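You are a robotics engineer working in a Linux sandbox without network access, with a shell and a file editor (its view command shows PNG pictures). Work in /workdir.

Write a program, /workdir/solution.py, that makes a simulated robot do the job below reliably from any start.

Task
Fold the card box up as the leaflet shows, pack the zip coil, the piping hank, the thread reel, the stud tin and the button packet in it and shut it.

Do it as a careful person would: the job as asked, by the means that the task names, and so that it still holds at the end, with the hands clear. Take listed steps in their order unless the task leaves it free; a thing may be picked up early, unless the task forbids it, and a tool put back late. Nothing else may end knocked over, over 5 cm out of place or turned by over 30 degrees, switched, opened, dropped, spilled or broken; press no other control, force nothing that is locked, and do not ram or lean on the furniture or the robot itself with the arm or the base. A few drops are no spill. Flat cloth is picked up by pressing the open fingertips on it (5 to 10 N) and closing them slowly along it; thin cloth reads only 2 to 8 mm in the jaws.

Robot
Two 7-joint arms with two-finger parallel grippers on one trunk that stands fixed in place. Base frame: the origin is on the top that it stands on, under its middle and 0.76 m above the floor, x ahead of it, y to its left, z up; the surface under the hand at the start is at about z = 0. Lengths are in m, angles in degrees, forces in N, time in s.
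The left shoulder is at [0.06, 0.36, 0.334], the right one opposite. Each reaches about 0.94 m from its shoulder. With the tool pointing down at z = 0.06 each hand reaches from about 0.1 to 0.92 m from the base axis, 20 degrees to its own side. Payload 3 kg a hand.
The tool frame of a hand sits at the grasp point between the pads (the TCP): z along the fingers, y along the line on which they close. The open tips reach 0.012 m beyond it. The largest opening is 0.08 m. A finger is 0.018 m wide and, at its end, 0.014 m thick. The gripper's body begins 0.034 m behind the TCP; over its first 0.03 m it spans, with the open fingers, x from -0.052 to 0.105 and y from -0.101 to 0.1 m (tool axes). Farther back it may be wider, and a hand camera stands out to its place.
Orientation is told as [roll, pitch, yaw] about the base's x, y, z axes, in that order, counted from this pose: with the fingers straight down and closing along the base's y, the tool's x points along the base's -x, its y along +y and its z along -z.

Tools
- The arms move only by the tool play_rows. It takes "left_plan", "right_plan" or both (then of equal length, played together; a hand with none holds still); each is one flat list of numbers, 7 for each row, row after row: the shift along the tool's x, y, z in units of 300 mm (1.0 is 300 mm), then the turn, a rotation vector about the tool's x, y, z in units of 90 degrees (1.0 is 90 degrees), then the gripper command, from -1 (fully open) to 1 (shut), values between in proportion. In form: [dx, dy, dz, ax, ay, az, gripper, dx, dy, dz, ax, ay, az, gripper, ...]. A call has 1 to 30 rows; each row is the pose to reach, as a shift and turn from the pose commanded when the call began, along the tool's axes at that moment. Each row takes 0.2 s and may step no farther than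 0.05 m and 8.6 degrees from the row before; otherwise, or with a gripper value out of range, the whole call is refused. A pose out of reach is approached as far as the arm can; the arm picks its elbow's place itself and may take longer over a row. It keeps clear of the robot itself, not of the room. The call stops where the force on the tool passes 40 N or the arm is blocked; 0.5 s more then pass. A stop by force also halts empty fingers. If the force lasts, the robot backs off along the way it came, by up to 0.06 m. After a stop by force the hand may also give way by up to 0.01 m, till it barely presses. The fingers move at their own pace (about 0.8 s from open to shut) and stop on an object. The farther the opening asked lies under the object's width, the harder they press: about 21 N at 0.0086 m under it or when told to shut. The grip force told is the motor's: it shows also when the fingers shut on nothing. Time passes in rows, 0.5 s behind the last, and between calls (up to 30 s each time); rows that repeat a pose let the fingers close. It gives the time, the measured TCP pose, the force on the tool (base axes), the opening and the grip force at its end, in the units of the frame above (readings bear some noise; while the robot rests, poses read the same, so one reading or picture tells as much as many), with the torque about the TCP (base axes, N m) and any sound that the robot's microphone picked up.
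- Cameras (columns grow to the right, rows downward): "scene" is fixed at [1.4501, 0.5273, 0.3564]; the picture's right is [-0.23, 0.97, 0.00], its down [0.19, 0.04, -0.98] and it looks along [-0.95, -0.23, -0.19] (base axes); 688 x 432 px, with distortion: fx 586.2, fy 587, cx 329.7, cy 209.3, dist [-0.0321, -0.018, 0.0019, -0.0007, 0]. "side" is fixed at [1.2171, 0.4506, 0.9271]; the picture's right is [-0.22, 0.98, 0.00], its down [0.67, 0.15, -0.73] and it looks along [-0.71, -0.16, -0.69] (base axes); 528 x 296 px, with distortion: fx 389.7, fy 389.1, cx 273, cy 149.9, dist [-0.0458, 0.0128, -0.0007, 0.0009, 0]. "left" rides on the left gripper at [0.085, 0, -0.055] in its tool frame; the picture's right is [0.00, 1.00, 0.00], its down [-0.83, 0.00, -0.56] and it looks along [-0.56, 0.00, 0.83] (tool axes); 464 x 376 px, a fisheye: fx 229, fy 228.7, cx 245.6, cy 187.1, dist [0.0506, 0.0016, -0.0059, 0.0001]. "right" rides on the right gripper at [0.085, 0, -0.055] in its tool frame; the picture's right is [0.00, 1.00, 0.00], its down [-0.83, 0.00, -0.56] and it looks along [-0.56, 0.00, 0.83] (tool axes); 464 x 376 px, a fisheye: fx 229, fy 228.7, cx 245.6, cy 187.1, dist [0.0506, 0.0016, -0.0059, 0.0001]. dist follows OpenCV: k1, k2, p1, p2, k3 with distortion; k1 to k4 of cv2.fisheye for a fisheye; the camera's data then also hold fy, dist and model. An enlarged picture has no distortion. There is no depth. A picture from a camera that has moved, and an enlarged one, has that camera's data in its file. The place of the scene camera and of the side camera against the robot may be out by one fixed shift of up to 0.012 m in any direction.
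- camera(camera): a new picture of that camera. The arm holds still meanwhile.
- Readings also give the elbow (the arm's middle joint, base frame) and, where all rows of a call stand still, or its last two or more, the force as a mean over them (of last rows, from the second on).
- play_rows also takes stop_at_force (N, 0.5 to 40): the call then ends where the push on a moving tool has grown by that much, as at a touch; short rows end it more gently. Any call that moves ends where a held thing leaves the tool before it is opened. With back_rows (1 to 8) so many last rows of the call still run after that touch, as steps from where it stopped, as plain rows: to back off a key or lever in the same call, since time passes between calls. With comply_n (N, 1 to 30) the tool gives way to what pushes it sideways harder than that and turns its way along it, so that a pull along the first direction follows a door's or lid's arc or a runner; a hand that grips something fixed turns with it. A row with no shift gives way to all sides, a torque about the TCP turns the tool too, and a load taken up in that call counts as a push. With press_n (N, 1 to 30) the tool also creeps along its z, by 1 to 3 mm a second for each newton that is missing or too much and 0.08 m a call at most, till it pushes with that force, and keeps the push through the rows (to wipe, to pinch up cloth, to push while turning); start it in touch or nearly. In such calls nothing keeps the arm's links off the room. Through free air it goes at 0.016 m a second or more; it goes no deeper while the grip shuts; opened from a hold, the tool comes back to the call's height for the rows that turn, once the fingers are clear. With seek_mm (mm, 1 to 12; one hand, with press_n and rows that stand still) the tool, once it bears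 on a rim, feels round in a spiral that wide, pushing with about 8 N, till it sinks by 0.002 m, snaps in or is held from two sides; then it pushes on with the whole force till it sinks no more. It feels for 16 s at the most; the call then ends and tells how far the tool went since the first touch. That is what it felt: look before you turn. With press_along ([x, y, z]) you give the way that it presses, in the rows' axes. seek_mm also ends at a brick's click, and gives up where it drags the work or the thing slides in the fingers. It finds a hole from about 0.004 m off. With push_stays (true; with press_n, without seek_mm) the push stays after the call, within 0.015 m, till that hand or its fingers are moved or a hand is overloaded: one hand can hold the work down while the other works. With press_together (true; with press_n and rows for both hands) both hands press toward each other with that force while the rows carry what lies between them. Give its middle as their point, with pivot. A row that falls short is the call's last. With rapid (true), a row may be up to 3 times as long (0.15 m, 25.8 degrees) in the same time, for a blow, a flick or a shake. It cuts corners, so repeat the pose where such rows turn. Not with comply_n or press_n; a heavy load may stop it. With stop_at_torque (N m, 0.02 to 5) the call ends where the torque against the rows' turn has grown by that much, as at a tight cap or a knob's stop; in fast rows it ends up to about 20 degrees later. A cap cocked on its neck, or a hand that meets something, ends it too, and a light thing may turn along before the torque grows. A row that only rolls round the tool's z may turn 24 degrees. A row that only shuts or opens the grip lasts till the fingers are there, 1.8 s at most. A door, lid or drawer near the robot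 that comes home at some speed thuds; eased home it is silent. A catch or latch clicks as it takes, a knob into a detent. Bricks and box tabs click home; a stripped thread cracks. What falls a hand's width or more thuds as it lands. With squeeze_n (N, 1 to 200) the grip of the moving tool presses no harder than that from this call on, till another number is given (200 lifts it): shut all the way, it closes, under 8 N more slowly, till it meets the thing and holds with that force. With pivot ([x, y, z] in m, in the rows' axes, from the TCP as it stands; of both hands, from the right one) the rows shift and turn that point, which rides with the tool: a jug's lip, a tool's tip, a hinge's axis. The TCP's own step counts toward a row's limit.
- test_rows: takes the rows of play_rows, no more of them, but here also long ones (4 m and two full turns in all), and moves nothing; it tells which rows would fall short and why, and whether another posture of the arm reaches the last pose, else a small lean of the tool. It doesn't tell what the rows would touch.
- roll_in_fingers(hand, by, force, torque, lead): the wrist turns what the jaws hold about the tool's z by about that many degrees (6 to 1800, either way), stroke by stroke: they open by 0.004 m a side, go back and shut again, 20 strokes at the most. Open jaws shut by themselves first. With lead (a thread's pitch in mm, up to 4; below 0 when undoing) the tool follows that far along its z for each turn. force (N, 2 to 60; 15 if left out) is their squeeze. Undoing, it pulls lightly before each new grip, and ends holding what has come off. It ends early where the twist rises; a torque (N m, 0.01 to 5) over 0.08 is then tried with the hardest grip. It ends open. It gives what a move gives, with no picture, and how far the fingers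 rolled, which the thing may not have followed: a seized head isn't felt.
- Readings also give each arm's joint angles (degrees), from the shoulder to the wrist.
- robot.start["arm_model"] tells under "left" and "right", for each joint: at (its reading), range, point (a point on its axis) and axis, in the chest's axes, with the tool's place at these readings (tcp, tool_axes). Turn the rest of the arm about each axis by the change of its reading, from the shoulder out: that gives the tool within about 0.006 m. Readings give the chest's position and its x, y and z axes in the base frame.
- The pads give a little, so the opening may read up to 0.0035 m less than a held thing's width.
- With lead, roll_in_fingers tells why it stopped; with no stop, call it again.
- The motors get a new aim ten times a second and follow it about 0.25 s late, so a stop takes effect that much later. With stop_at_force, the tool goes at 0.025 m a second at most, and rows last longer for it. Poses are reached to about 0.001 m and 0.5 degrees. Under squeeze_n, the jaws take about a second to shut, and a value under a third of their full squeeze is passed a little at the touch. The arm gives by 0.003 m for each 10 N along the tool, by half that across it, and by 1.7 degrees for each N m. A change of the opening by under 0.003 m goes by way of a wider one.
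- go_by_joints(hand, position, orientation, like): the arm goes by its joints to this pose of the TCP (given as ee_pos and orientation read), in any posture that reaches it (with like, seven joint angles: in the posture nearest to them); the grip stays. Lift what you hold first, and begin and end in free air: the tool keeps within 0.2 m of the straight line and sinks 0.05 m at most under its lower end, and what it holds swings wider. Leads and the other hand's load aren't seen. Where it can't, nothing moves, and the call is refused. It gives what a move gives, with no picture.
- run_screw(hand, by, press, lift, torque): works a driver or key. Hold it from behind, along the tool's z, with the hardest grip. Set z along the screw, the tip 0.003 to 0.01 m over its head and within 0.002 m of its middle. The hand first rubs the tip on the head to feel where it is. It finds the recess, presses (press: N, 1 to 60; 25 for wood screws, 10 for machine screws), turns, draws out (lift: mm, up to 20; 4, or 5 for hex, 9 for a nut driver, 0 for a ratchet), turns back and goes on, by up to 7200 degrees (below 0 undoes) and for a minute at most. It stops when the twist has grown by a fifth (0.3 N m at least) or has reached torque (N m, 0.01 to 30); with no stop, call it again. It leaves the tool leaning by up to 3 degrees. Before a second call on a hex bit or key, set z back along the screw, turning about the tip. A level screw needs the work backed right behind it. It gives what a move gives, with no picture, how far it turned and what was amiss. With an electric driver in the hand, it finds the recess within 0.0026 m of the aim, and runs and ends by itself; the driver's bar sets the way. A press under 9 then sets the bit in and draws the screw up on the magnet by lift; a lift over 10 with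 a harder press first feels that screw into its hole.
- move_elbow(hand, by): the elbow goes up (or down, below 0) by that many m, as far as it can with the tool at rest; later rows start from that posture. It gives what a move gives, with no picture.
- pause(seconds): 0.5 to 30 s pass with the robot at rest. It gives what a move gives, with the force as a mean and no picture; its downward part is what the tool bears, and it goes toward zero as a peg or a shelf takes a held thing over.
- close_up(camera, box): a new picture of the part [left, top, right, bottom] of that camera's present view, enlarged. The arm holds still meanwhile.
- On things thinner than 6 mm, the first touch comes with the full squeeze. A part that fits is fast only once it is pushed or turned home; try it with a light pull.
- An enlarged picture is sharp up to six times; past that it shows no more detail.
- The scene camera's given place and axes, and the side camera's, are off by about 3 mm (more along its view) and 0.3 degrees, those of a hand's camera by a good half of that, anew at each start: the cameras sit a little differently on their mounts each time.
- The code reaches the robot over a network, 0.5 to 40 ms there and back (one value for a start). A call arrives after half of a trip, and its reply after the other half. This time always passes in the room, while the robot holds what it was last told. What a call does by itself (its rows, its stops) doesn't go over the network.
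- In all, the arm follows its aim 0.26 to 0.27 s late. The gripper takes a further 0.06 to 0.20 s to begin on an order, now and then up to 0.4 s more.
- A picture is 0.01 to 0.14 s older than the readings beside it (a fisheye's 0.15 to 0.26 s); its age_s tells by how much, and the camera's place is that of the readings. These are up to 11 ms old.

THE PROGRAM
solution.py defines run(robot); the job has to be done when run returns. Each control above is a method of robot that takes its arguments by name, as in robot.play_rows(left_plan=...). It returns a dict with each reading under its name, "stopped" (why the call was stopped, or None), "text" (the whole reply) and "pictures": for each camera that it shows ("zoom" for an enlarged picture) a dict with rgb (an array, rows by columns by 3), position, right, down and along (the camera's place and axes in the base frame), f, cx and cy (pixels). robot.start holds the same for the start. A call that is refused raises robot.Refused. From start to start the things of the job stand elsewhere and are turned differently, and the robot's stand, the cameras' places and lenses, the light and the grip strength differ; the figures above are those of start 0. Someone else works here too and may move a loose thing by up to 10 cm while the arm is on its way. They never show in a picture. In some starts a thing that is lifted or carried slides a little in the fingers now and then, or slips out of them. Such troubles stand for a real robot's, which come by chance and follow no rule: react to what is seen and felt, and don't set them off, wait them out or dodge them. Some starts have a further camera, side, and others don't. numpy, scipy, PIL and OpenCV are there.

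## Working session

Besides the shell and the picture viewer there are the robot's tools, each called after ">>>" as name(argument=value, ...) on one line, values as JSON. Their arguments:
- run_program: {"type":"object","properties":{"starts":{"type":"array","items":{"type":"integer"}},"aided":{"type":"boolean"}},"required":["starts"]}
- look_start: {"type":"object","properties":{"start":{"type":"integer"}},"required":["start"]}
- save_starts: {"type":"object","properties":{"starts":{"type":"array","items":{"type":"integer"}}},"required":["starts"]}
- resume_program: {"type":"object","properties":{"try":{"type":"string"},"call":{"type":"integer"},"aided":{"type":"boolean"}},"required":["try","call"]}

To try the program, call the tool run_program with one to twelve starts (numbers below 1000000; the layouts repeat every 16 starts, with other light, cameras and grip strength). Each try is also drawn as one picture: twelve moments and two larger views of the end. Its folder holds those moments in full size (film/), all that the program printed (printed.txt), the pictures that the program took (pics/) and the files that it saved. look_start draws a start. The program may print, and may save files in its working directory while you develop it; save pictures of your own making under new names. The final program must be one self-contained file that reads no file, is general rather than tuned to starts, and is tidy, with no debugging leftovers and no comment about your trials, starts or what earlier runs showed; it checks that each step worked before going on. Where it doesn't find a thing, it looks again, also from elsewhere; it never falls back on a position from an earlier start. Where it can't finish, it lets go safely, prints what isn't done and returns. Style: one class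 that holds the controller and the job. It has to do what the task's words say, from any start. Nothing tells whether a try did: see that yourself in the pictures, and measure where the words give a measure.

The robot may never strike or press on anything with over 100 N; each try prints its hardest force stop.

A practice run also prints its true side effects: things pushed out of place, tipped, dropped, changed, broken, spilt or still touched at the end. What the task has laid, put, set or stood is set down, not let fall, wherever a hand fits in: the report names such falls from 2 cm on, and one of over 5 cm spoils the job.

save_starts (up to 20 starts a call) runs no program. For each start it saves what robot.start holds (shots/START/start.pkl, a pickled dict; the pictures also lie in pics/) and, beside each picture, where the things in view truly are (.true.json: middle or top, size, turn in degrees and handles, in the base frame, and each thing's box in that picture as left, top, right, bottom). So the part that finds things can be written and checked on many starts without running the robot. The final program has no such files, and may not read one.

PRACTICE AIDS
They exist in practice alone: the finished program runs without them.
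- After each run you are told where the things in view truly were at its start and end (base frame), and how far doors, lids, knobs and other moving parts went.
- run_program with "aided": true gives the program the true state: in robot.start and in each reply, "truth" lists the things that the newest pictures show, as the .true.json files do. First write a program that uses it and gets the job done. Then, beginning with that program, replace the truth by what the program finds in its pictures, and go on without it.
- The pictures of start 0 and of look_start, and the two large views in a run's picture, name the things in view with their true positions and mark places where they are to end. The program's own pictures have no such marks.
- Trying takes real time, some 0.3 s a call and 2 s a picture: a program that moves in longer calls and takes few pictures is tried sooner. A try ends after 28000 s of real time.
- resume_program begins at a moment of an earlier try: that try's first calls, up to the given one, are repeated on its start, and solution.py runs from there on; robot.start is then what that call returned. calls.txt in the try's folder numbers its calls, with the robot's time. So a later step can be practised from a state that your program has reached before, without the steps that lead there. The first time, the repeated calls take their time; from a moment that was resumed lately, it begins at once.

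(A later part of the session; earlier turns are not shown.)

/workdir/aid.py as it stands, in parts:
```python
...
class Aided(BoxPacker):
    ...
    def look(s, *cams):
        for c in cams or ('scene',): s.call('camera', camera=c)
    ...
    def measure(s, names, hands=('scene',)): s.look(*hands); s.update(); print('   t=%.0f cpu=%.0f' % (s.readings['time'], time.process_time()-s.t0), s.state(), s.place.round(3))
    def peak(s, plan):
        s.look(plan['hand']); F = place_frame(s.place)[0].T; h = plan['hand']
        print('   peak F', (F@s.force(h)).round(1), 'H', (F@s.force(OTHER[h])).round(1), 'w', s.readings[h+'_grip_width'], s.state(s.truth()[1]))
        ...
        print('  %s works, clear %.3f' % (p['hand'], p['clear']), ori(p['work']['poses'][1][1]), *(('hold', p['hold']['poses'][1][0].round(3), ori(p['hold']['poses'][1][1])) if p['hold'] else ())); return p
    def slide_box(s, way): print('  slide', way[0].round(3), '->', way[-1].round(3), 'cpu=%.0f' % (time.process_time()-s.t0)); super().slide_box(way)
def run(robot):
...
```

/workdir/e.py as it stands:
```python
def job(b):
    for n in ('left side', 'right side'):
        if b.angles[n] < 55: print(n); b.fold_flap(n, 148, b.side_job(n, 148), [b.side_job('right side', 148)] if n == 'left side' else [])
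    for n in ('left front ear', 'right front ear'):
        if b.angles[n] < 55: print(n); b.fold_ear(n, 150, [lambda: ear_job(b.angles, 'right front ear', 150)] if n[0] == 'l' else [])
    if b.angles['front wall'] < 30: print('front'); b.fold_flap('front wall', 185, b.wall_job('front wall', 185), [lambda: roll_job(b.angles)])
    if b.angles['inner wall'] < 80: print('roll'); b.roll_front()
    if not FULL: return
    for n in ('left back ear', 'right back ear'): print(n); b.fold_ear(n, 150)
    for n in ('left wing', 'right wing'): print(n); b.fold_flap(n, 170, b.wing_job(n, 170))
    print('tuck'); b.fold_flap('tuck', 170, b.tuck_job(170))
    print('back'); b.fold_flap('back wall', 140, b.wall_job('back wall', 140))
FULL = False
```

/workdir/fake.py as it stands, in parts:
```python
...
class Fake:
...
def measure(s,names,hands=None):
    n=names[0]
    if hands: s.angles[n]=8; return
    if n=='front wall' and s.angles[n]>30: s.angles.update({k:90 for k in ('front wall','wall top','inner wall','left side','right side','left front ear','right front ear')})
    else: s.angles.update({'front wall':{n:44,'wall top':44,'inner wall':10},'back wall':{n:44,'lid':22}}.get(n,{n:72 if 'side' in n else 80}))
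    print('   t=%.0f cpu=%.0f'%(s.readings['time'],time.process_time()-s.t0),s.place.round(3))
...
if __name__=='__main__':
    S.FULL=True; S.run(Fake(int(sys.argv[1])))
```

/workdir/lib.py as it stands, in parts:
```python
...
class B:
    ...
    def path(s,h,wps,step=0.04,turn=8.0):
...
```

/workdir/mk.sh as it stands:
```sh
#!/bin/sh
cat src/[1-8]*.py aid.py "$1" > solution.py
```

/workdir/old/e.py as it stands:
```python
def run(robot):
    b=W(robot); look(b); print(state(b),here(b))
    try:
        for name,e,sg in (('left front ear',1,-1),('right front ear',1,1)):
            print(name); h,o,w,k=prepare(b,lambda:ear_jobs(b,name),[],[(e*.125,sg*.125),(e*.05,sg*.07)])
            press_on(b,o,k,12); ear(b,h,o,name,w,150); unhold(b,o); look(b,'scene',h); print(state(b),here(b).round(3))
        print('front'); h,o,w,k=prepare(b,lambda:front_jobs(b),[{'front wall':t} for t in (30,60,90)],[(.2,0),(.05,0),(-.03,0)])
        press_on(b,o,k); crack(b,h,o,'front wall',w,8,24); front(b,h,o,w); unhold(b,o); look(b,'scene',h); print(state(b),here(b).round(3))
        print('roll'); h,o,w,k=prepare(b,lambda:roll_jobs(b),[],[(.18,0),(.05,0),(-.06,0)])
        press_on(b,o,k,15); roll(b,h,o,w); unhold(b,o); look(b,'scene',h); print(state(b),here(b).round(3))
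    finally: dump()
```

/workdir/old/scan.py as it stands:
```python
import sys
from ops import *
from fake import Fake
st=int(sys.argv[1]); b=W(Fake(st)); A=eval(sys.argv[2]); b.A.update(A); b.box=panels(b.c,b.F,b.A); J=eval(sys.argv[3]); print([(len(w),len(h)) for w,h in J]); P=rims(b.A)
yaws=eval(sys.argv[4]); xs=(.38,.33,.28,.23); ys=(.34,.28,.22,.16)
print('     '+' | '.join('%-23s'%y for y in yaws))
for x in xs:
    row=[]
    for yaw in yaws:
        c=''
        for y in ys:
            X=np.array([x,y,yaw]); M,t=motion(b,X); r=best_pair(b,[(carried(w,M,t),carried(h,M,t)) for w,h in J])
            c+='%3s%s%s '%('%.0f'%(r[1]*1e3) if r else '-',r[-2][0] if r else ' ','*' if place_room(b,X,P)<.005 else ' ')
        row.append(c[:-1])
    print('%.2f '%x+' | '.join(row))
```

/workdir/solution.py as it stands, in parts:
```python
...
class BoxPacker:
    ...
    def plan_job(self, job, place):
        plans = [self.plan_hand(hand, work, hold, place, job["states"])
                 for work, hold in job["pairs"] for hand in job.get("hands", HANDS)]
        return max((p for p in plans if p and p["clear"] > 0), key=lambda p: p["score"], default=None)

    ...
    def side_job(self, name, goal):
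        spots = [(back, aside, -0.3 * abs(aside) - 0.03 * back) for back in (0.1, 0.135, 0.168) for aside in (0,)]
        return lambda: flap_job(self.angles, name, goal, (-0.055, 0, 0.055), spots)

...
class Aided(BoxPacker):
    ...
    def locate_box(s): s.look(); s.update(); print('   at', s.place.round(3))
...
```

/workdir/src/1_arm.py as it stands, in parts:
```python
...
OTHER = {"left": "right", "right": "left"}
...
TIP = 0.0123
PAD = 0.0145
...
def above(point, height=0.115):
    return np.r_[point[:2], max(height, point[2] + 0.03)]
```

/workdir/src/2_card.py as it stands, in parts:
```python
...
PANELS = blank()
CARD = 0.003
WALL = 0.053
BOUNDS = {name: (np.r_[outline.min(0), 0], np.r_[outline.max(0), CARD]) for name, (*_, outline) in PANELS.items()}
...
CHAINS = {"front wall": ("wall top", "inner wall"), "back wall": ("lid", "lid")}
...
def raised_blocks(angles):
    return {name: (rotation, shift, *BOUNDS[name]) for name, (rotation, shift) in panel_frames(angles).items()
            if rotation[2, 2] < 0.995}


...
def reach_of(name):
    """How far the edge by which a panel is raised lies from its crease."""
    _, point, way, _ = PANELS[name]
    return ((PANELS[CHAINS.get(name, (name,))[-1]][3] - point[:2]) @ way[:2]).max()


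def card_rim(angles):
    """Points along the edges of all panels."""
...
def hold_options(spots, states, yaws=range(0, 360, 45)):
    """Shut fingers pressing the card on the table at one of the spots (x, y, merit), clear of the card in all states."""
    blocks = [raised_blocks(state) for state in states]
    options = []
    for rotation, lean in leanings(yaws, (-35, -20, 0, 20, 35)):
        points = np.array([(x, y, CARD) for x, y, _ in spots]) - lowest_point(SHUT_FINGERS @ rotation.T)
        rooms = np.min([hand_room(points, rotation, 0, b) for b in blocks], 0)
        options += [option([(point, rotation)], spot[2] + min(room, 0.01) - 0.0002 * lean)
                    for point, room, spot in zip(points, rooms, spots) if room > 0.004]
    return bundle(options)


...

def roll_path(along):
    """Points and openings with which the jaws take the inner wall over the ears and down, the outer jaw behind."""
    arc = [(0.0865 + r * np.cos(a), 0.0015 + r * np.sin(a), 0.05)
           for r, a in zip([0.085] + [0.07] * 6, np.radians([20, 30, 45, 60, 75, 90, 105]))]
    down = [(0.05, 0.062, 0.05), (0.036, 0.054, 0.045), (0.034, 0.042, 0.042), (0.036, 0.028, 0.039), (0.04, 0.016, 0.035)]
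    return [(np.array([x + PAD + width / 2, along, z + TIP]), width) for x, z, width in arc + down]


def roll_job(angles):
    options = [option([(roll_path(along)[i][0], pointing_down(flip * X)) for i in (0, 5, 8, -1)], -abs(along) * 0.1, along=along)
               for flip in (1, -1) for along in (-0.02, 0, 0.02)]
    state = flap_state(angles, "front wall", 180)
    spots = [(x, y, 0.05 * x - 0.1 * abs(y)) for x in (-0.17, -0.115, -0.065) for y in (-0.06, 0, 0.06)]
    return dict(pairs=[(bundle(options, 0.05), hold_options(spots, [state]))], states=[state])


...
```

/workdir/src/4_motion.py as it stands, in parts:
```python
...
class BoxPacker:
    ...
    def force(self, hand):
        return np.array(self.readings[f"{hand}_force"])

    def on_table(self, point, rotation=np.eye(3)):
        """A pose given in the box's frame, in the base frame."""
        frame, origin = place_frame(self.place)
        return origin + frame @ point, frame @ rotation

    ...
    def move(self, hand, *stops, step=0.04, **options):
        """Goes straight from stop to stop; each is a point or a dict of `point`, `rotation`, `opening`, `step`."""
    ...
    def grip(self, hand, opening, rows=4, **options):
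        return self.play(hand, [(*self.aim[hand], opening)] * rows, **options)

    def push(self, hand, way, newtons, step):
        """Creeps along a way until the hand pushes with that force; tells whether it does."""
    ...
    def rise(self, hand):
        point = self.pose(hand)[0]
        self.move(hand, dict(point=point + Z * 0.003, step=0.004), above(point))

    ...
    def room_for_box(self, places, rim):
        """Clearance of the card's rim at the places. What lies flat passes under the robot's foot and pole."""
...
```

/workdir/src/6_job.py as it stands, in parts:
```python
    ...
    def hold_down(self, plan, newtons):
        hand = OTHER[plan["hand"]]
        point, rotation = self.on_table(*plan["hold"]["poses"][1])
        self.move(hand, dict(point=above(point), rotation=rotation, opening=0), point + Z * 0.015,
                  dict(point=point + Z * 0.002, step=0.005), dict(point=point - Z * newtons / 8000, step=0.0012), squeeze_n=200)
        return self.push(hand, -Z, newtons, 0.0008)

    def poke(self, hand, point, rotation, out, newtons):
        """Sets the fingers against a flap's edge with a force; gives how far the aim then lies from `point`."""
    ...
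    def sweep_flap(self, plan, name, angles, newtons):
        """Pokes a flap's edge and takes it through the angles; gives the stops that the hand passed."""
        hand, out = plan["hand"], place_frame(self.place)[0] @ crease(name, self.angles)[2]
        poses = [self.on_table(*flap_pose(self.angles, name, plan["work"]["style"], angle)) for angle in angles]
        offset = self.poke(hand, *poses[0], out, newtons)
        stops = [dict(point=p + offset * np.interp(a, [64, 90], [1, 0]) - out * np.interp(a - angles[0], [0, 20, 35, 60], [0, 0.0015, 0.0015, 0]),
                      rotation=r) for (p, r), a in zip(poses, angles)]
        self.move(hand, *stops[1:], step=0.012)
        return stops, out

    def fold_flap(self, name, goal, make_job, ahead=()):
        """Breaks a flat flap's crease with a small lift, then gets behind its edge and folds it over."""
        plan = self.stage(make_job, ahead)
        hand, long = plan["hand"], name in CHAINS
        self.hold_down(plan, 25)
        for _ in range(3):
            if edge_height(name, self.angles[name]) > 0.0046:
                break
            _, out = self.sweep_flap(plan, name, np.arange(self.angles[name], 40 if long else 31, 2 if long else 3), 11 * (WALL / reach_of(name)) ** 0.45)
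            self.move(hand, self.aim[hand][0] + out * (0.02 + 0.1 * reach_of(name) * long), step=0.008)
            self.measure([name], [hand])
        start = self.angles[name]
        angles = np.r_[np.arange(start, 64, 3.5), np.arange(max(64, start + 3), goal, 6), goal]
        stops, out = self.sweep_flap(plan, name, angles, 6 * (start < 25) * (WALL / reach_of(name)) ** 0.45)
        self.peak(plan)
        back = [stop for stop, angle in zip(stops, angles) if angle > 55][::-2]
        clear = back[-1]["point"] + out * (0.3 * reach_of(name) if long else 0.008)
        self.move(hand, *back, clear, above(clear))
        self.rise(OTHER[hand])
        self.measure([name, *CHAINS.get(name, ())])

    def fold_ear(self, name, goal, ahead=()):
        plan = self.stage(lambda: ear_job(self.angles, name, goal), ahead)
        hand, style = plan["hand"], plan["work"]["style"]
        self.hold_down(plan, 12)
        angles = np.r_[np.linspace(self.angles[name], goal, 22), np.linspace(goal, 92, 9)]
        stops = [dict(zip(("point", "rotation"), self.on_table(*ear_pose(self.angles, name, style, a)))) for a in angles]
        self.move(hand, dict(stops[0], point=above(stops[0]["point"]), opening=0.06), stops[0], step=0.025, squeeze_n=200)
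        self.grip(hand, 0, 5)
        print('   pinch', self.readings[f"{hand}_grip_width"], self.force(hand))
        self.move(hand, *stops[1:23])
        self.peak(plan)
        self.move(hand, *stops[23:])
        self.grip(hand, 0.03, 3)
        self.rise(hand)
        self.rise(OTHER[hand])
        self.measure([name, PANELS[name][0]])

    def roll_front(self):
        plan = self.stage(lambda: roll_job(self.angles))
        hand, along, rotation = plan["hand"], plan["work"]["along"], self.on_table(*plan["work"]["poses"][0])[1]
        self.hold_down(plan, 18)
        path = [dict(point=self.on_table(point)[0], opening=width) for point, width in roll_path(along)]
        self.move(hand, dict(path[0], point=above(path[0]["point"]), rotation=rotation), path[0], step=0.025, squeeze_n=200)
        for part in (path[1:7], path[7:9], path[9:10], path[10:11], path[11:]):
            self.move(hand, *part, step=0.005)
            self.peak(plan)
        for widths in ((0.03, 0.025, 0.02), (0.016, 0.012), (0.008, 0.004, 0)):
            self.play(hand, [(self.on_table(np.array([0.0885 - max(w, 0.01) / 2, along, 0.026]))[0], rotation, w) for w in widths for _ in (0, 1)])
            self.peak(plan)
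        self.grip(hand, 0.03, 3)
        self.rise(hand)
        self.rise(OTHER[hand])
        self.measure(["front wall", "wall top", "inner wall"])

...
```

```bash
cd /workdir && python3 - <<'E'
s=open('src/2_card.py').read()
a=s.index('def roll_path'); b=s.index('def roll_job')
s=s[:a]+'''def roll_path(along):
    """Points and openings with which one jaw takes the inner wall over the ears and down, the other behind the wall."""
    rising = [(86.5 + 96 * np.cos(a) + PAD * 1000, 1.5 + 96 * np.sin(a), 42) for a in np.radians([18, 30, 45, 60, 75, 88])]
    over = [(86.5 - d * np.sin(a) + PAD * 1000, 55.5 + d * np.cos(a), 42)
            for d, a in zip((44, 46, 48, 50, 50), np.radians([18, 36, 54, 72, 90]))]
    down = [(49, 48, 42), (49, 39, 42), (51, 31, 38), (54.5, 24.5, 34), (58.5, 20, 30), (62.5, 17, 26), (66.5, 15, 22),
            (70.5, 14, 18), (74.5, 14, 14), (78, 14, 10)]
    return [(np.array([x + width / 2, along * 1000, z]) / 1000 + Z * TIP, width / 1000) for x, z, width in rising + over + down]


'''+s[b:]
s=s.replace("for i in (0, 5, 8, -1)]","for i in (0, 5, 10, -1)]")
open('src/2_card.py','w').write(s)
s=open('src/6_job.py').read()
a=s.index('        for part in (path[1:7]'); b=s.index('        self.grip(hand, 0.03, 3)\n        self.rise(hand)\n        self.rise(OTHER[hand])\n        self.measure(["front wall"')
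s=s[:a]+'''        self.move(hand, *path[1:6], step=0.012)
        self.peak(plan)
        for part in (path[6:9], path[9:11], path[11:13], path[13:16], path[16:18], path[18:]):
            self.move(hand, *part, step=0.003 if part[0]["opening"] < 0.04 else 0.005)
            self.peak(plan)
        self.grip(hand, 0, 5)
        self.peak(plan)
'''+s[b:]
s=s.replace("- out * np.interp(a - angles[0], [0, 20, 35, 60], [0, 0.0015, 0.0015, 0]),","- out * bow(a - angles[0]),")
s=s.replace("        offset = self.poke(hand, *poses[0], out, newtons)\n","        offset = self.poke(hand, *poses[0], out, newtons)\n        bow = lambda a: np.interp(a, [0, 10, 20, 32, 44, 60], [0, 0.0005, 0.0017, 0.0035, 0.003, 0] if name in CHAINS and angles[-1] < 60 else [0, 0.0008, 0.0015, 0.0015, 0.001, 0])\n")
s=s.replace("40 if long else 31, 2 if long else 3), 11 * (WALL / reach_of(name)) ** 0.45)","43 if long else 31, 2 if long else 3), 9.5 if long else 11)\n            print('   crack', (self.force(hand) @ out).round(1))")
s=s.replace("for _ in range(3):\n            if edge_height","for _ in range(5):\n            if edge_height")
open('src/6_job.py','w').write(s)
s=open('aid.py').read()
s=s.replace("s.look(plan['hand']); F =","s.look(plan['hand'], 'scene'); F =")
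s=s.replace("def slide_box(s, way): print('  slide', way[0].round(3), '->', way[-1].round(3),","def slide_box(s, way): print('  slide', way[0].round(3), '->', way[-1].round(3), 'room %.3f' % s.room_for_box(way, card_rim(s.angles)).min(),")
open('aid.py','w').write(s)
s=open('e.py').read()
s=s.replace('148','176').replace('185','115')
open('e.py','w').write(s)
E
sed -i "s/if n=='front wall' and s.angles\[n\]>30/if n=='front wall' and s.angles[n]>30/; s/{n:44,'wall top':44,'inner wall':10}/{n:44,'wall top':5,'inner wall':0}/; s/72 if 'side' in n/86 if 'side' in n/; s/S.FULL=True/S.FULL=len(sys.argv)>2/" fake.py
export OMP_NUM_THREADS=1 OPENBLAS_NUM_THREADS=1; ./mk.sh e.py; (timeout 500 python3 fake.py 0 > w/f0.txt 2>&1 &  timeout 500 python3 fake.py 4 > w/f9.txt 2>&1; wait); grep -v "peak\|t=\|pinch\|crack" w/f0.txt | cut -c1-170 | head -60;  grep -v "peak\|t=\|pinch\|crack" w/f9.txt | cut -c1-170 | head -60
```

```text
   at [ 0.252  0.255 -3.   ]

left side
  right works, clear 0.012 [ 0.  0. 90.] hold [0.055 0.066 0.018] [ 0. 35. 45.]
right side
Traceback (most recent call last):
  File "/workdir/fake.py", line 42, in <module>
    S.FULL=len(sys.argv)>2; S.run(Fake(int(sys.argv[1])))
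                            ~~~~~^^^^^^^^^^^^^^^^^^^^^^^^
  File "/workdir/solution.py", line 1057, in run
    try: b.locate_box(); print(b.state()); job(b)
                                           ~~~^^^
  File "/workdir/solution.py", line 1061, in job
    if b.angles[n] < 55: print(n); b.fold_flap(n, 176, b.side_job(n, 176), [b.side_job('right side', 176)] if n == 'left side' else [])
                                   ~~~~~~~~~~~^^^^^^^^^^^^^^^^^^^^^^^^^^^^^^^^^^^^^^^^^^^^^^^^^^^^^^^^^^^^^^^^^^^^^^^^^^^^^^^^^^^^^^^^^
  File "/workdir/solution.py", line 940, in fold_flap
    plan = self.stage(make_job, ahead)
  File "/workdir/solution.py", line 1052, in stage
    p = super().stage(*a); ori = lambda R: Rotation.from_matrix(R@DOWN).as_euler('xyz', degrees=True).round()
  File "/workdir/solution.py", line 907, in stage
    raise RuntimeError("no place was found at which both hands reach the box")
RuntimeError: no place was found at which both hands reach the box
   at [ 0.279  0.179 22.   ]

left side
  right works, clear 0.006 [ 0.  0. 90.] hold [0.055 0.066 0.018] [ 0. 35. 45.]
right side
  slide [ 0.279  0.179 22.   ] -> [0.285 0.115 6.   ] room 0.002 cpu=26
   at [ 0.28  0.13 10.  ]
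  slide [ 0.28  0.13 10.  ] -> [0.285 0.115 6.   ] room 0.020 cpu=50
  slide [ 0.28  0.13 10.  ] -> [0.285 0.115 6.   ] room 0.020 cpu=73
  slide [ 0.28  0.13 10.  ] -> [0.285 0.115 6.   ] room 0.020 cpu=97
  slide [ 0.28  0.13 10.  ] -> [0.285 0.115 6.   ] room 0.020 cpu=117
  slide [ 0.28  0.13 10.  ] -> [0.285 0.115 6.   ] room 0.020 cpu=136
  slide [ 0.28  0.13 10.  ] -> [0.285 0.115 6.   ] room 0.020 cpu=156
  slide [ 0.28  0.13 10.  ] -> [  0.285   0.235 -54.   ] room 0.010 cpu=169
   at [0.277 0.135 0.667]
Traceback (most recent call last):
  File "/workdir/fake.py", line 42, in <module>
    S.FULL=len(sys.argv)>2; S.run(Fake(int(sys.argv[1])))
                            ~~~~~^^^^^^^^^^^^^^^^^^^^^^^^
  File "/workdir/solution.py", line 1057, in run
    try: b.locate_box(); print(b.state()); job(b)
                                           ~~~^^^
  File "/workdir/solution.py", line 1061, in job
    if b.angles[n] < 55: print(n); b.fold_flap(n, 176, b.side_job(n, 176), [b.side_job('right side', 176)] if n == 'left side' else [])
                                   ~~~~~~~~~~~^^^^^^^^^^^^^^^^^^^^^^^^^^^^^^^^^^^^^^^^^^^^^^^^^^^^^^^^^^^^^^^^^^^^^^^^^^^^^^^^^^^^^^^^^
  File "/workdir/solution.py", line 940, in fold_flap
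    plan = self.stage(make_job, ahead)
  File "/workdir/solution.py", line 1052, in stage
    p = super().stage(*a); ori = lambda R: Rotation.from_matrix(R@DOWN).as_euler('xyz', degrees=True).round()
  File "/workdir/solution.py", line 907, in stage
    raise RuntimeError("no place was found at which both hands reach the box")
RuntimeError: no place was found at which both hands reach the box
```

```bash
cd /workdir && cat scan.py; cat > t.py <<'E'
from solution import *
import fake
b=Aided(fake.Fake(0)); b.locate_box()
for ls in (72,86):
  for g in (148,176):
    b.angles['left side']=ls
    j=b.side_job('right side',g)()
    print(ls,g,[(len(w['options']),len(h['options'])) for w,h in j['pairs']])
    p=b.plan_job(j,np.array([.27,.37,-6])); print(p and p['clear'])
E
python3 t.py
```

```text
"""scan.py start angles job yaws"""
import sys
from solution import *
from fake import Fake
b=Aided(Fake(int(sys.argv[1]))); b.update(); b.angles.update(eval(sys.argv[2])); J=eval(sys.argv[3]); J=J() if callable(J) else J; print([(len(w['options']),h and len(h['options'])) for w,h in J['pairs']])
P=np.vstack([card_rim(s) for s in J['states']+[b.angles]]); yaws=eval(sys.argv[4]); xs=(.38,.33,.28,.23); ys=(.40,.34,.28,.22,.16)
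print('     '+'|'.join('%-24s'%y for y in yaws))
for x in xs:
    row=[]
    for yaw in yaws:
        c=''
        for y in ys:
            X_=np.array([x,y,yaw]); r=b.plan_job(J,X_)
            c+='%2s%s%s '%('%.0f'%(r['clear']*1e3) if r else '-',r['hand'][0] if r else ' ','*' if b.room_for_box(X_,P)<.005 else ' ')
        row.append(c[:-1])
    print('%.2f '%x+'|'.join(row))
   at [ 0.252  0.255 -3.   ]
72 148 [(21, 35), (20, 35), (21, 35)]
0.018
72 176 [(21, 36), (20, 36), (21, 36)]
0.016539771456681715
86 148 [(21, 28), (20, 27), (21, 28)]
None
86 176 [(21, 29), (20, 28), (21, 29)]
None
```

```bash
cd /workdir && python3 - <<'E'
s=open('src/2_card.py').read()
s=s.replace('''    """Shut fingers pressing the card on the table at one of the spots (x, y, merit), clear of the card in all states."""
    blocks = [raised_blocks(state) for state in states]
''','''    """Shut fingers pressing the card on the table at one of the spots (x, y, merit), clear of the card in all states.

    A side that stands loose may be leaned outwards a little.
    """
    blocks = [raised_blocks({**state, **{side: 70 for side in SIDES if 70 < state[side] == states[0][side] and state["inner wall"] < 80}})
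              for state in states]
''')
s=s.replace('CARD = 0.003\n','SIDES = ("left side", "right side")\nCARD = 0.003\n')
open('src/2_card.py','w').write(s)
s=open('src/6_job.py').read()
a=s.index('        point, rotation = self.on_table(*plan["hold"]'); b=s.index('        return self.push(hand, -Z, newtons, 0.0008)')
s=s[:a]+'''        spot, facing = plan["hold"]["poses"][1]
        (point, rotation), inside = self.on_table(spot, facing), self.on_table(spot * [1, 0.76, 1])[0]
        self.move(hand, dict(point=above(point), rotation=rotation, opening=0), inside + Z * 0.04, inside + Z * 0.01,
                  dict(point=point + Z * 0.005, step=0.01), dict(point=point + Z * 0.002, step=0.004),
                  dict(point=point - Z * newtons / 8000, step=0.0012), squeeze_n=200)
'''+s[b:]
open('src/6_job.py','w').write(s)
E
export OMP_NUM_THREADS=1 OPENBLAS_NUM_THREADS=1; ./mk.sh e.py; (timeout 500 python3 fake.py 0 > w/f0.txt 2>&1 &  timeout 500 python3 fake.py 4 > w/f9.txt 2>&1; wait); grep -v "peak\|t=\|pinch\|crack" w/f0.txt | cut -c1-170 | head -60;  grep -v "peak\|t=\|pinch\|crack" w/f9.txt | cut -c1-170 | head -60
```

```text
   at [ 0.252  0.255 -3.   ]

left side
  right works, clear 0.012 [ 0.  0. 90.] hold [0.055 0.066 0.018] [ 0. 35. 45.]
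right side
  slide [ 0.252  0.255 -3.   ] -> [  0.24    0.205 -48.   ] room 0.011 cpu=9
   at [  0.24    0.205 -48.   ]
  left works, clear 0.016 [-15.   0. -90.] hold [ 0.    -0.062  0.018] [  0. -20.  90.]
left front ear
  slide [  0.24    0.205 -48.   ] -> [  0.345   0.22  -90.   ] room 0.011 cpu=17
   at [  0.345   0.22  -90.   ]
  right works, clear 0.018 [ -5.   0. 180.] hold [-0.168 -0.004  0.018] [  0.  20. 120.]
right front ear
  slide [  0.345   0.22  -90.   ] -> [   0.315    0.31  -108.   ] room 0.013 cpu=23
   at [  0.333   0.256 -97.2  ]
   at [   0.315    0.31  -108.   ]
  right works, clear 0.013 [-5.  0.  0.] hold [-0.115  0.07   0.018] [   0.   35. -120.]
FAKE out of reach left [0.11138899] [[  71.   24.  -32. -150.  118.  203.  150.]]
front
  right works, clear 0.016 [  0.   0. 180.] hold [-0.07  -0.003  0.018] [  0. -20. -45.]
roll
  slide [   0.315    0.31  -108.   ] -> [   0.345    0.295 -102.   ] room 0.024 cpu=29
   at [   0.345    0.295 -102.   ]
  right works, clear 0.018 [  0.   0. -90.] hold [-0.111 -0.     0.018] [  0. -20.   0.]
   at [ 0.279  0.179 22.   ]

left side
  right works, clear 0.006 [ 0.  0. 90.] hold [0.055 0.066 0.018] [ 0. 35. 45.]
right side
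  slide [ 0.279  0.179 22.   ] -> [  0.285   0.205 -60.   ] room 0.002 cpu=8
   at [  0.285   0.205 -60.   ]
  left works, clear 0.013 [  8.   0. -90.] hold [ 0.055 -0.062  0.018] [  0. -20.  90.]
left front ear
  slide [  0.285   0.205 -60.   ] -> [  0.375   0.235 -84.   ] room 0.014 cpu=15
   at [  0.375   0.235 -84.   ]
  right works, clear 0.018 [ -5.   0. 180.] hold [-0.168 -0.004  0.018] [  0.  20. 120.]
right front ear
  slide [  0.375   0.235 -84.   ] -> [ 0.27  0.1  -6.  ] room 0.011 cpu=20
   at [  0.27   0.16 -30.  ]
   at [ 0.27  0.1  -6.  ]
  left works, clear 0.018 [-5. 14. -1.] hold [-0.115 -0.     0.015] [ 0.  0. 60.]
FAKE out of reach left [0.02151202] [[  67.    9. -100. -158.   34.  149.   35.]]
front
  left works, clear 0.018 [ -8.   0. 180.] hold [-0.074 -0.     0.015] [ 0.  0. 45.]
roll
  left works, clear 0.013 [  0.   0. -90.] hold [-0.115  0.     0.015] [0. 0. 0.]
```

>>> run_program(starts=[0,4,11], aided=true)

```text
start 0: the program ran to its end; ended at 313 s after 160 calls; force stops 5, the hardest at 46 N; side effects: none; picture: runs/044_start0/film.png
truly, at the start (base frame, m): card box middle [0.252, 0.255, 0.002], turned 87.0 degrees; zip coil middle [0.609, 0.349, 0.017], turned 171.0 degrees; card box inside top [0.251, 0.255, 0.003], turned 87.0 degrees; piping hank middle [0.595, 0.26, 0.016], turned 171.0 degrees; thread reel middle [0.528, 0.322, 0.018], turned 171.0 degrees; stud tin middle [0.512, 0.213, 0.015], turned 171.0 degrees; button packet middle [0.58, 0.166, 0.016], turned 171.0 degrees; card box right front ear middle [0.371, 0.377, 0.002], turned to -0.0 degrees (shut 90.0, open 0.0); card box right side middle [0.258, 0.383, 0.002], turned to 0.0 degrees (shut 90.0, open 0.0); card box left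 front ear middle [0.359, 0.122, 0.002], turned to -0.0 degrees (shut 90.0, open 0.0); card box inner wall middle [0.425, 0.247, 0.002], turned to -0.0 degrees (shut 90.0, open 0.0); card box wall top middle [0.395, 0.248, 0.002], turned to -0.0 degrees (shut 90.0, open 0.0); card box front wall middle [0.366, 0.249, 0.002], turned to -0.0 degrees (shut 90.0, open 0.0); leaflet middle [0.301, -0.117, 0.133], turned 172.0 degrees; notions tray middle [0.559, 0.266, 0.006], turned 171.0 degrees; card box right back ear middle [0.146, 0.388, 0.002], turned to 0.0 degrees (shut 90.0, open 0.0)
truly, at the end (base frame, m): card box middle [0.344, 0.277, 0.002], turned -6.0 degrees; zip coil middle [0.609, 0.349, 0.017], turned 171.0 degrees; card box inside top [0.344, 0.278, 0.003], turned -6.0 degrees; piping hank middle [0.595, 0.26, 0.016], turned 171.0 degrees; thread reel middle [0.528, 0.322, 0.018], turned 171.0 degrees; stud tin middle [0.512, 0.213, 0.015], turned 171.0 degrees; button packet middle [0.58, 0.166, 0.016], turned 171.0 degrees; card box inner wall middle [0.334, 0.18, 0.063], turned to 67.6 degrees (shut 90.0, open 0.0); card box wall top middle [0.331, 0.157, 0.047], turned to 31.1 degrees (shut 90.0, open 0.0); card box front wall middle [0.333, 0.174, 0.023], turned to 51.7 degrees (shut 90.0, open 0.0); card box left front ear middle [0.259, 0.197, 0.032], turned to 81.3 degrees (shut 90.0, open 0.0); card box right front ear middle [0.408, 0.184, 0.029], turned to 85.8 degrees (shut 90.0, open 0.0); card box back wall middle [0.356, 0.389, 0.002], turned to -0.1 degrees (shut 90.0, open 0.0); card box right back ear middle [0.469, 0.375, 0.028], turned to -22.7 degrees (shut 90.0, open 0.0); card box left side middle [0.239, 0.288, 0.028],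 turned to 82.3 degrees (shut 90.0, open 0.0); card box left back ear middle [0.236, 0.397, 0.026], turned to -30.4 degrees (shut 90.0, open 0.0)
truly, parts that move: card box right front ear turns from 90 (shut) to 0 (open) degrees: -0 at the start, -46 to 149.9 on the way, 85.8 at the end; card box right side turns from 90 (shut) to 0 (open) degrees: 0 at the start, 0 to 152.3 on the way, 80.7 at the end; card box left front ear turns from 90 (shut) to 0 (open) degrees: -0 at the start, -51.2 to 149.8 on the way, 81.3 at the end; card box inner wall turns from 90 (shut) to 0 (open) degrees: -0 at the start, -0.5 to 120.2 on the way, 67.6 at the end; card box wall top turns from 90 (shut) to 0 (open) degrees: -0 at the start, -0 to 59.3 on the way, 31.1 at the end; card box front wall turns from 90 (shut) to 0 (open) degrees: -0 at the start, -0 to 92.8 on the way, 51.7 at the end; card box right back ear turns from 90 (shut) to 0 (open) degrees: 0 at the start, -46.4 to 0.1 on the way, -22.7 at the end; card box back wall turns from 90 (shut) to 0 (open) degrees: -0 at the start, -2.8 to 4.9 on the way, -0.1 at the end
 right works, clear 0.018 [ -4.  -2. 153.] hold [-0.168 -0.004  0.018] [  0.  20. 120.]
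   pinch 0.0027 [-0.5  2.1  1.1]
   peak F [-6.6  2.7 -0.8] H [ 3.1 -0.4 14.6] w 0.0027 BW:-2 LS:84 LFE:150 LBE:-30 RS:90 RFE:-22 RBE:-23
   t=186 cpu=33 LS:82 LFE:77 LBE:-30 RS:90 RFE:-22 RBE:-23 [  0.34   0.21 -90.  ]
right front ear
  right works, clear 0.007 [   5.   -2. -159.] hold [-0.168 -0.004  0.018] [  0.  20. 120.]
   pinch 0.0028 [ 0.3 -2.7  0.3]
   peak F [-3.6 -1.4 -1.6] H [ 3.2  0.4 14.4] w 0.0028 BW:-3 LS:82 LFE:77 LBE:-30 RS:84 RFE:150 RBE:-23
   t=213 cpu=34 LS:82 LFE:77 LBE:-30 RS:84 RFE:77 RBE:-23 [  0.342   0.21  -90.   ]
front
  slide [  0.342   0.21  -90.   ] -> [  0.345   0.28  -96.   ] room 0.014 cpu=43
   at [  0.341   0.28  -96.   ]
  right works, clear 0.017 [0. 0. 0.] hold [-0.058 -0.055  0.018] [  0.  35. 135.]
   crack 4.6
   t=261 cpu=49 FW:5 WT:6 LS:82 LFE:77 LBE:-30 RS:84 RFE:77 RBE:-23 [  0.343   0.281 -96.   ]
   peak F [4.5 1.1 1.3] H [-2.2 -2.2 26.7] w 0.0 FW:92 WT:21 IW:11 LS:81 LFE:98 LBE:-30 RS:81 RFE:98 RBE:-23
   t=275 cpu=49 FW:45 WT:8 IW:1 LS:81 LFE:78 LBE:-30 RS:81 RFE:78 RBE:-23 [  0.343   0.281 -96.   ]
roll
  right works, clear 0.018 [  0.   0. -90.] hold [-0.111 -0.     0.018] [  0. -20.   0.]
   peak F [0.7 0.2 0.3] H [ 1.6 -1.1 17.5] w 0.0416 FW:83 WT:10 IW:2 LS:81 LFE:88 LBE:-30 RS:81 RFE:88 RBE:-23
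   peak F [ 4.2 -0.8  2.1] H [ 2.9 -0.7 21.6] w 0.0407 FW:93 WT:40 IW:13 LS:81 LFE:113 LBE:-30 RS:81 RFE:106 RBE:-23
   peak F [11.8 -2.  12.5] H [-0.2 -1.3 19.2] w 0.0393 FW:93 WT:45 IW:41 LS:81 LFE:112 LBE:-30 RS:81 RFE:106 RBE:-23
STOP stopped in row 4 (right hand): the force on the tool passed its limit at 44 N (the readings are from after the
   peak F [-0.1  0.1  2.8] H [ 0.1 -1.2  2.8] w 0.0366 FW:88 WT:50 IW:41 LS:81 LFE:92 LBE:-30 RS:81 RFE:92 RBE:-23
STOP stopped in row 15 (right hand): the force on the tool passed its limit at 40 N (the readings are from after th
   peak F [-3.1  0.5  0.5] H [1.3 0.1 3.3] w 0.0475 FW:87 WT:41 IW:88 LS:81 LFE:89 LBE:-30 RS:81 RFE:89 RBE:-23
   peak F [-3.7 -0.6  9.5] H [ 0.3 -0.1  0.1] w 0.0236 FW:89 WT:50 IW:109 LS:81 LFE:90 LBE:-30 RS:81 RFE:90 RBE:-23
   peak F [1.2 0.4 6.4] H [ 0.8 -0.1  2.4] w 0.0127 FW:90 WT:56 IW:118 LS:81 LFE:90 LBE:-30 RS:81 RFE:90 RBE:-23
   peak F [ 0.5 -0.6  4.3] H [ 0.2 -0.3  2. ] w 0.0089 FW:90 WT:59 IW:120 LS:81 LFE:90 LBE:-30 RS:81 RFE:90 RBE:-23
   t=313 cpu=50 FW:52 WT:31 IW:68 LS:82 LFE:81 LBE:-30 RS:81 RFE:86 RBE:-23 [  0.344   0.277 -96.   ]

start 4: the program ran to its end; ended at 276 s after 146 calls; force stops 3, the hardest at 51 N; side effects: none; picture: runs/044_start4/film.png
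truly, at the start (base frame, m): card box middle [0.279, 0.179, 0.002], turned 112.0 degrees; zip coil middle [0.6, 0.366, 0.017], turned -175.0 degrees; card box inside top [0.278, 0.178, 0.003], turned 112.0 degrees; piping hank middle [0.607, 0.276, 0.016], turned -175.0 degrees; thread reel middle [0.527, 0.32, 0.018], turned -175.0 degrees; stud tin middle [0.538, 0.211, 0.015], turned -175.0 degrees; button packet middle [0.615, 0.182, 0.016], turned -175.0 degrees; card box right front ear middle [0.335, 0.34, 0.002], turned to -0.0 degrees (shut 90.0, open 0.0); card box inner wall middle [0.439, 0.245, 0.002], turned to -0.0 degrees (shut 90.0, open 0.0); card box wall top middle [0.412, 0.233, 0.002], turned to -0.0 degrees (shut 90.0, open 0.0); card box front wall middle [0.384, 0.222, 0.002], turned to -0.0 degrees (shut 90.0, open 0.0); card box right side middle [0.231, 0.297, 0.002], turned to 0.0 degrees (shut 90.0, open 0.0); leaflet middle [0.391, -0.145, 0.133], turned 172.0 degrees; card box left front ear middle [0.432, 0.103, 0.002], turned to -0.0 degrees (shut 90.0, open 0.0); notions tray middle [0.571, 0.274, 0.006], turned -175.0 degrees; iron heat dial middle [0.92, -0.035, 0.087], turned to 0.0 degrees (shut 0.0, open 270.0)
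truly, at the end (base frame, m): card box middle [0.284, 0.108, 0.002], turned 84.0 degrees; zip coil middle [0.6, 0.366, 0.017], turned -175.0 degrees; card box inside top [0.282, 0.108, 0.003], turned 84.0 degrees; piping hank middle [0.607, 0.276, 0.016], turned -175.0 degrees; thread reel middle [0.527, 0.32, 0.018], turned -175.0 degrees; stud tin middle [0.538, 0.211, 0.015], turned -175.0 degrees; button packet middle [0.615, 0.182, 0.016], turned -175.0 degrees; card box inner wall middle [0.382, 0.097, 0.063], turned to 67.0 degrees (shut 90.0, open 0.0); card box wall top middle [0.403, 0.094, 0.046], turned to 30.3 degrees (shut 90.0, open 0.0); card box front wall middle [0.387, 0.096, 0.022], turned to 51.3 degrees (shut 90.0, open 0.0); card box left front ear middle [0.363, 0.022, 0.032], turned to 81.1 degrees (shut 90.0, open 0.0); card box right front ear middle [0.38, 0.174, 0.032], turned to 80.6 degrees (shut 90.0, open 0.0); card box back wall middle [0.171, 0.12, 0.002], turned to -0.0 degrees (shut 90.0, open 0.0); card box left side middle [0.272, 0.003, 0.028], turned to 82.2 degrees (shut 90.0, open 0.0); card box lid middle [0.064, 0.132, 0.002], turned to 0.0 degrees (shut 90.0, open 0.0); card box right side middle [0.296, 0.213, 0.028], turned to 81.5 degrees (shut 90.0, open 0.0)
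truly, parts that move: card box right front ear turns from 90 (shut) to 0 (open) degrees: -0 at the start, -46.1 to 150 on the way, 80.6 at the end; card box inner wall turns from 90 (shut) to 0 (open) degrees: -0 at the start, -0.9 to 120.6 on the way, 67 at the end; card box wall top turns from 90 (shut) to 0 (open) degrees: -0 at the start, -1.2 to 58.9 on the way, 30.3 at the end; card box front wall turns from 90 (shut) to 0 (open) degrees: -0 at the start, -0 to 92.4 on the way, 51.3 at the end; card box right side turns from 90 (shut) to 0 (open) degrees: 0 at the start, 0 to 150.7 on the way, 81.5 at the end; card box left front ear turns from 90 (shut) to 0 (open) degrees: -0 at the start, -53.7 to 147.3 on the way, 81.1 at the end; iron heat dial turns from 0 (shut) to 270 (open) degrees: 0 at the start, 0 to 0 on the way, 0 at the end; card box right back ear turns from 90 (shut) to 0 (open) degrees: 0 at the start, -47 to 0 on the way, -32.3 at the end
 LS:84 LFE:147 LBE:-30 RS:82 RFE:-33 RBE:-34
   t=147 cpu=20 LS:82 LFE:77 LBE:-30 RS:82 RFE:-33 RBE:-34 [  0.283   0.201 -61.   ]
right front ear
  slide [  0.283   0.201 -61.   ] -> [ 0.27  0.1  -6.  ] room 0.011 cpu=27
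   at [ 0.271  0.104 -6.   ]
  left works, clear 0.018 [-4.  3. 32.] hold [-0.115 -0.     0.015] [ 0.  0. 60.]
   pinch 0.0024 [-0.6  1.8  1.4]
   peak F [ 2.3  0.3 12.3] H [-0.4 -0.5 11.9] w 0.0026 LS:82 LFE:76 LBE:-30 RS:87 RFE:150 RBE:-34
   t=203 cpu=28 LS:82 LFE:76 LBE:-30 RS:82 RFE:77 RBE:-34 [ 0.271  0.104 -6.   ]
front
  left works, clear 0.018 [-15.   0. 180.] hold [-0.058 -0.     0.015] [ 0.  0. 45.]
   crack 3.5
   t=227 cpu=31 FW:7 WT:-1 LS:82 LFE:76 LBE:-30 RS:82 RFE:77 RBE:-33 [ 0.271  0.108 -6.   ]
   peak F [3.1 0.9 0.4] H [-2.1 -2.9 22.9] w 0.0 FW:92 WT:16 IW:13 LS:81 LFE:105 LBE:-30 RS:82 RFE:106 RBE:-33
   t=241 cpu=31 FW:45 WT:3 LS:81 LFE:105 LBE:-30 RS:82 RFE:78 RBE:-33 [ 0.272  0.108 -6.   ]
roll
  left works, clear 0.013 [  0.   0. -90.] hold [-0.115  0.     0.015] [0. 0. 0.]
   peak F [ 0.4 -0.3 -0.3] H [-1.6 -4.4 18.4] w 0.0416 FW:85 WT:5 IW:3 LS:81 LFE:89 LBE:-30 RS:82 RFE:89 RBE:-33
   peak F [ 5.8 -1.6  0.7] H [-1.4 -4.8 18.6] w 0.0411 FW:92 WT:38 IW:13 BW:1 LS:81 LFE:106 LBE:-30 RS:82 RFE:107 RBE:-32
   peak F [ 3.5  1.4 10.8] H [-3.1 -5.8 18.2] w 0.0413 FW:92 WT:52 IW:37 LS:81 LFE:104 LBE:-30 RS:82 RFE:105 RBE:-32
STOP stopped in row 4 (left hand): the force on the tool passed its limit at 51 N (the readings are from after the 
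   peak F [-0.4 -0.4  3.1] H [-0.3  0.1  0. ] w 0.0407 FW:88 WT:50 IW:52 LS:81 LFE:92 LBE:-30 RS:82 RFE:92 RBE:-32
STOP stopped in row 14 (left hand): the held thing left the tool; the commanded pose is now the measured one
   peak F [-1.6  0.   2.1] H [ 0.1 -0.3  1.6] w 0.0418 FW:88 WT:45 IW:92 LS:81 LFE:89 LBE:-30 RS:82 RFE:89 RBE:-32
STOP stopped in row 3 (left hand): the held thing left the tool; the commanded pose is now the measured one
   peak F [-0.7  0.3  2.6] H [ 1.  -1.   0.2] w 0.0279 FW:89 WT:47 IW:102 LS:81 LFE:89 LBE:-30 RS:82 RFE:89 RBE:-32
STOP stopped in row 7 (left hand): the held thing left the tool; the commanded pose is now the measured one
   peak F [ 0.1 -0.7  0.5] H [ 0.3 -0.3  0.3] w 0.0102 FW:90 WT:58 IW:120 LS:81 LFE:90 LBE:-30 RS:82 RFE:90 RBE:-32
   peak F [-0.   1.2  0.2] H [ 0.8 -0.6  0.1] w 0.009 FW:90 WT:59 IW:121 LS:81 LFE:90 LBE:-30 RS:82 RFE:90 RBE:-32
   t=276 cpu=33 FW:51 WT:30 IW:67 LS:82 LFE:81 LBE:-30 RS:82 RFE:81 RBE:-32 [ 0.284  0.108 -6.   ]

start 11: the program ran to its end; ended at 316 s after 170 calls; force stops 1, the hardest at 41 N; side effects: none; picture: runs/044_start11/film.png
truly, at the start (base frame, m): card box middle [0.243, 0.34, 0.002], turned 90.0 degrees; zip coil middle [0.742, 0.274, 0.017], turned 152.0 degrees; card box inside top [0.241, 0.34, 0.003], turned 90.0 degrees; piping hank middle [0.7, 0.195, 0.016], turned 152.0 degrees; thread reel middle [0.656, 0.275, 0.018], turned 152.0 degrees; stud tin middle [0.606, 0.177, 0.015], turned 152.0 degrees; button packet middle [0.655, 0.111, 0.016], turned 152.0 degrees; card box right front ear middle [0.355, 0.468, 0.002], turned to -0.0 degrees (shut 90.0, open 0.0); card box right side middle [0.243, 0.468, 0.002], turned to 0.0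 degrees (shut 90.0, open 0.0); card box front wall middle [0.356, 0.34, 0.002], turned to -0.0 degrees (shut 90.0, open 0.0); card box wall top middle [0.386, 0.34, 0.002], turned to -0.0 degrees (shut 90.0, open 0.0); card box inner wall middle [0.415, 0.34, 0.002], turned to -0.0 degrees (shut 90.0, open 0.0); leaflet middle [0.277, 0.01, 0.133], turned 180.0 degrees; card box right back ear middle [0.13, 0.468, 0.002], turned to 0.0 degrees (shut 90.0, open 0.0); card box left front ear middle [0.355, 0.212, 0.002], turned to -0.0 degrees (shut 90.0, open 0.0); card box back wall middle [0.129, 0.34, 0.002], turned to -0.0 degrees (shut 90.0, open 0.0)
truly, at the end (base frame, m): card box middle [0.419, 0.357, 0.002], turned 108.0 degrees; zip coil middle [0.742, 0.274, 0.017], turned 152.0 degrees; card box inside top [0.417, 0.357, 0.003], turned 108.0 degrees; piping hank middle [0.7, 0.195, 0.016], turned 152.0 degrees; thread reel middle [0.656, 0.275, 0.018], turned 152.0 degrees; stud tin middle [0.606, 0.177, 0.015], turned 152.0 degrees; button packet middle [0.655, 0.111, 0.016], turned 152.0 degrees; card box inner wall middle [0.512, 0.388, 0.063], turned to 66.3 degrees (shut 90.0, open 0.0); card box wall top middle [0.533, 0.395, 0.046], turned to 31.4 degrees (shut 90.0, open 0.0); card box front wall middle [0.517, 0.389, 0.022], turned to 51.3 degrees (shut 90.0, open 0.0); card box left front ear middle [0.525, 0.313, 0.031], turned to 82.7 degrees (shut 90.0, open 0.0); card box right front ear middle [0.479, 0.458, 0.032], turned to 80.4 degrees (shut 90.0, open 0.0); card box back wall middle [0.311, 0.322, 0.002], turned to -0.0 degrees (shut 90.0, open 0.0); card box left side middle [0.451, 0.258, 0.028], turned to 84.1 degrees (shut 90.0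, open 0.0); card box right back ear middle [0.279, 0.439, 0.025], turned to -31.2 degrees (shut 90.0, open 0.0); card box right side middle [0.386, 0.458, 0.028], turned to 81.2 degrees (shut 90.0, open 0.0)
truly, parts that move: card box right front ear turns from 90 (shut) to 0 (open) degrees: -0 at the start, -38.4 to 147.8 on the way, 80.4 at the end; card box right side turns from 90 (shut) to 0 (open) degrees: 0 at the start, 0 to 149.1 on the way, 81.2 at the end; card box front wall turns from 90 (shut) to 0 (open) degrees: -0 at the start, -0 to 91.8 on the way, 51.3 at the end; card box wall top turns from 90 (shut) to 0 (open) degrees: -0 at the start, -0.5 to 59.8 on the way, 31.4 at the end; card box inner wall turns from 90 (shut) to 0 (open) degrees: -0 at the start, -0.2 to 119.7 on the way, 66.3 at the end; card box right back ear turns from 90 (shut) to 0 (open) degrees: 0 at the start, -38.6 to 0.1 on the way, -31.2 at the end; card box left front ear turns from 90 (shut) to 0 (open) degrees: -0 at the start, -74.3 to 149.9 on the way, 82.7 at the end; card box back wall turns from 90 (shut) to 0 (open) degrees: -0 at the start, -0.1 to 1.6 on the way, -0 at the end
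. -20. -60.]
   pinch 0.0023 [-1.9 -1.9  0.7]
   peak F [-1.7  2.1  2.8] H [ 0.2 -1.2 11.6] w 0.0023 LS:85 LFE:150 LBE:-36 RS:82 RFE:-33 RBE:-34
!! right hand out of reach, approached as far as the arm can: row 3 (row 3: the arm would meet the other arm; short by 0.022 m and 0.0 degrees)
   t=147 cpu=13 LS:83 LFE:78 LBE:-36 RS:82 RFE:-33 RBE:-34 [  0.363   0.341 -36.   ]
right front ear
  left works, clear 0.010 [-4.  3. 33.] hold [-0.048  0.004  0.018] [  0. -20.  60.]
   pinch 0.0025 [0.  1.5 1.7]
   peak F [4.  0.2 0.2] H [-2.7 -0.9 10. ] w 0.0025 LS:83 LFE:78 LBE:-36 RS:85 RFE:148 RBE:-33
   t=183 cpu=15 LS:83 LFE:77 LBE:-36 RS:82 RFE:77 RBE:-33 [  0.361   0.342 -38.   ]
front
  left works, clear 0.013 [0. 0. 0.] hold [-0.035  0.003  0.018] [  0. -20.  45.]
   crack -0.5
   t=215 cpu=18 LS:83 LFE:77 LBE:-36 RS:81 RFE:77 RBE:-32 [  0.361   0.347 -38.   ]
   crack 4.4
   t=226 cpu=18 FW:9 LS:83 LFE:77 LBE:-36 RS:81 RFE:77 RBE:-32 [  0.361   0.347 -38.   ]
   peak F [2.7 1.3 1.9] H [-2.3 -1.7 22. ] w 0.0 FW:92 WT:16 IW:13 LS:82 LFE:101 LBE:-36 RS:81 RFE:100 RBE:-32
   t=242 cpu=18 FW:45 WT:3 LS:82 LFE:79 LBE:-36 RS:81 RFE:78 RBE:-32 [  0.361   0.347 -38.   ]
roll
  slide [  0.361   0.347 -38.   ] -> [ 0.405  0.355 18.   ] room 0.014 cpu=23
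   at [ 0.408  0.351 18.   ]
  left works, clear 0.018 [  0.   0. -90.] hold [-0.111 -0.     0.018] [  0. -20.   0.]
   peak F [ 0.6  0.6 -0.5] H [-2.5 -4.9 15.1] w 0.0415 FW:84 WT:6 IW:3 LS:84 LFE:89 LBE:-36 RS:81 RFE:88 RBE:-32
   peak F [5.8 0.3 1.2] H [-3.3 -4.3 15.7] w 0.0408 FW:92 WT:41 IW:12 BW:2 LS:84 LFE:106 LBE:-37 RS:81 RFE:104 RBE:-31
   peak F [3.5 3.1 8.3] H [-2.6 -3.4 15.5] w 0.0411 FW:92 WT:59 IW:29 LS:84 LFE:103 LBE:-37 RS:81 RFE:102 RBE:-31
   peak F [-1.2  1.   3.8] H [-1.9 -3.5 15.4] w 0.0419 FW:90 WT:53 IW:67 LS:84 LFE:94 LBE:-37 RS:81 RFE:94 RBE:-31
   peak F [0.5 0.  4.3] H [-2.4 -2.4 15.2] w 0.0286 FW:89 WT:54 IW:98 LS:84 LFE:90 LBE:-37 RS:81 RFE:90 RBE:-31
   peak F [-0.7 -0.8  4.1] H [-2.3 -2.8 15.1] w 0.0218 FW:89 WT:56 IW:106 LS:84 LFE:90 LBE:-37 RS:81 RFE:90 RBE:-31
STOP stopped in row 3 (left hand): the held thing left the tool; the commanded pose is now the measured one
   peak F [0.1 0.8 1.5] H [-0.7 -0.3  1.1] w 0.0096 FW:90 WT:59 IW:119 LS:84 LFE:90 LBE:-37 RS:81 RFE:90 RBE:-31
   peak F [0.2 0.7 0.2] H [-0.7  0.   1. ] w 0.0091 FW:90 WT:60 IW:120 LS:84 LFE:90 LBE:-36 RS:81 RFE:90 RBE:-31
   t=316 cpu=29 FW:51 WT:31 IW:66 LS:84 LFE:83 LBE:-36 RS:81 RFE:80 RBE:-31 [ 0.419  0.357 18.   ]
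```

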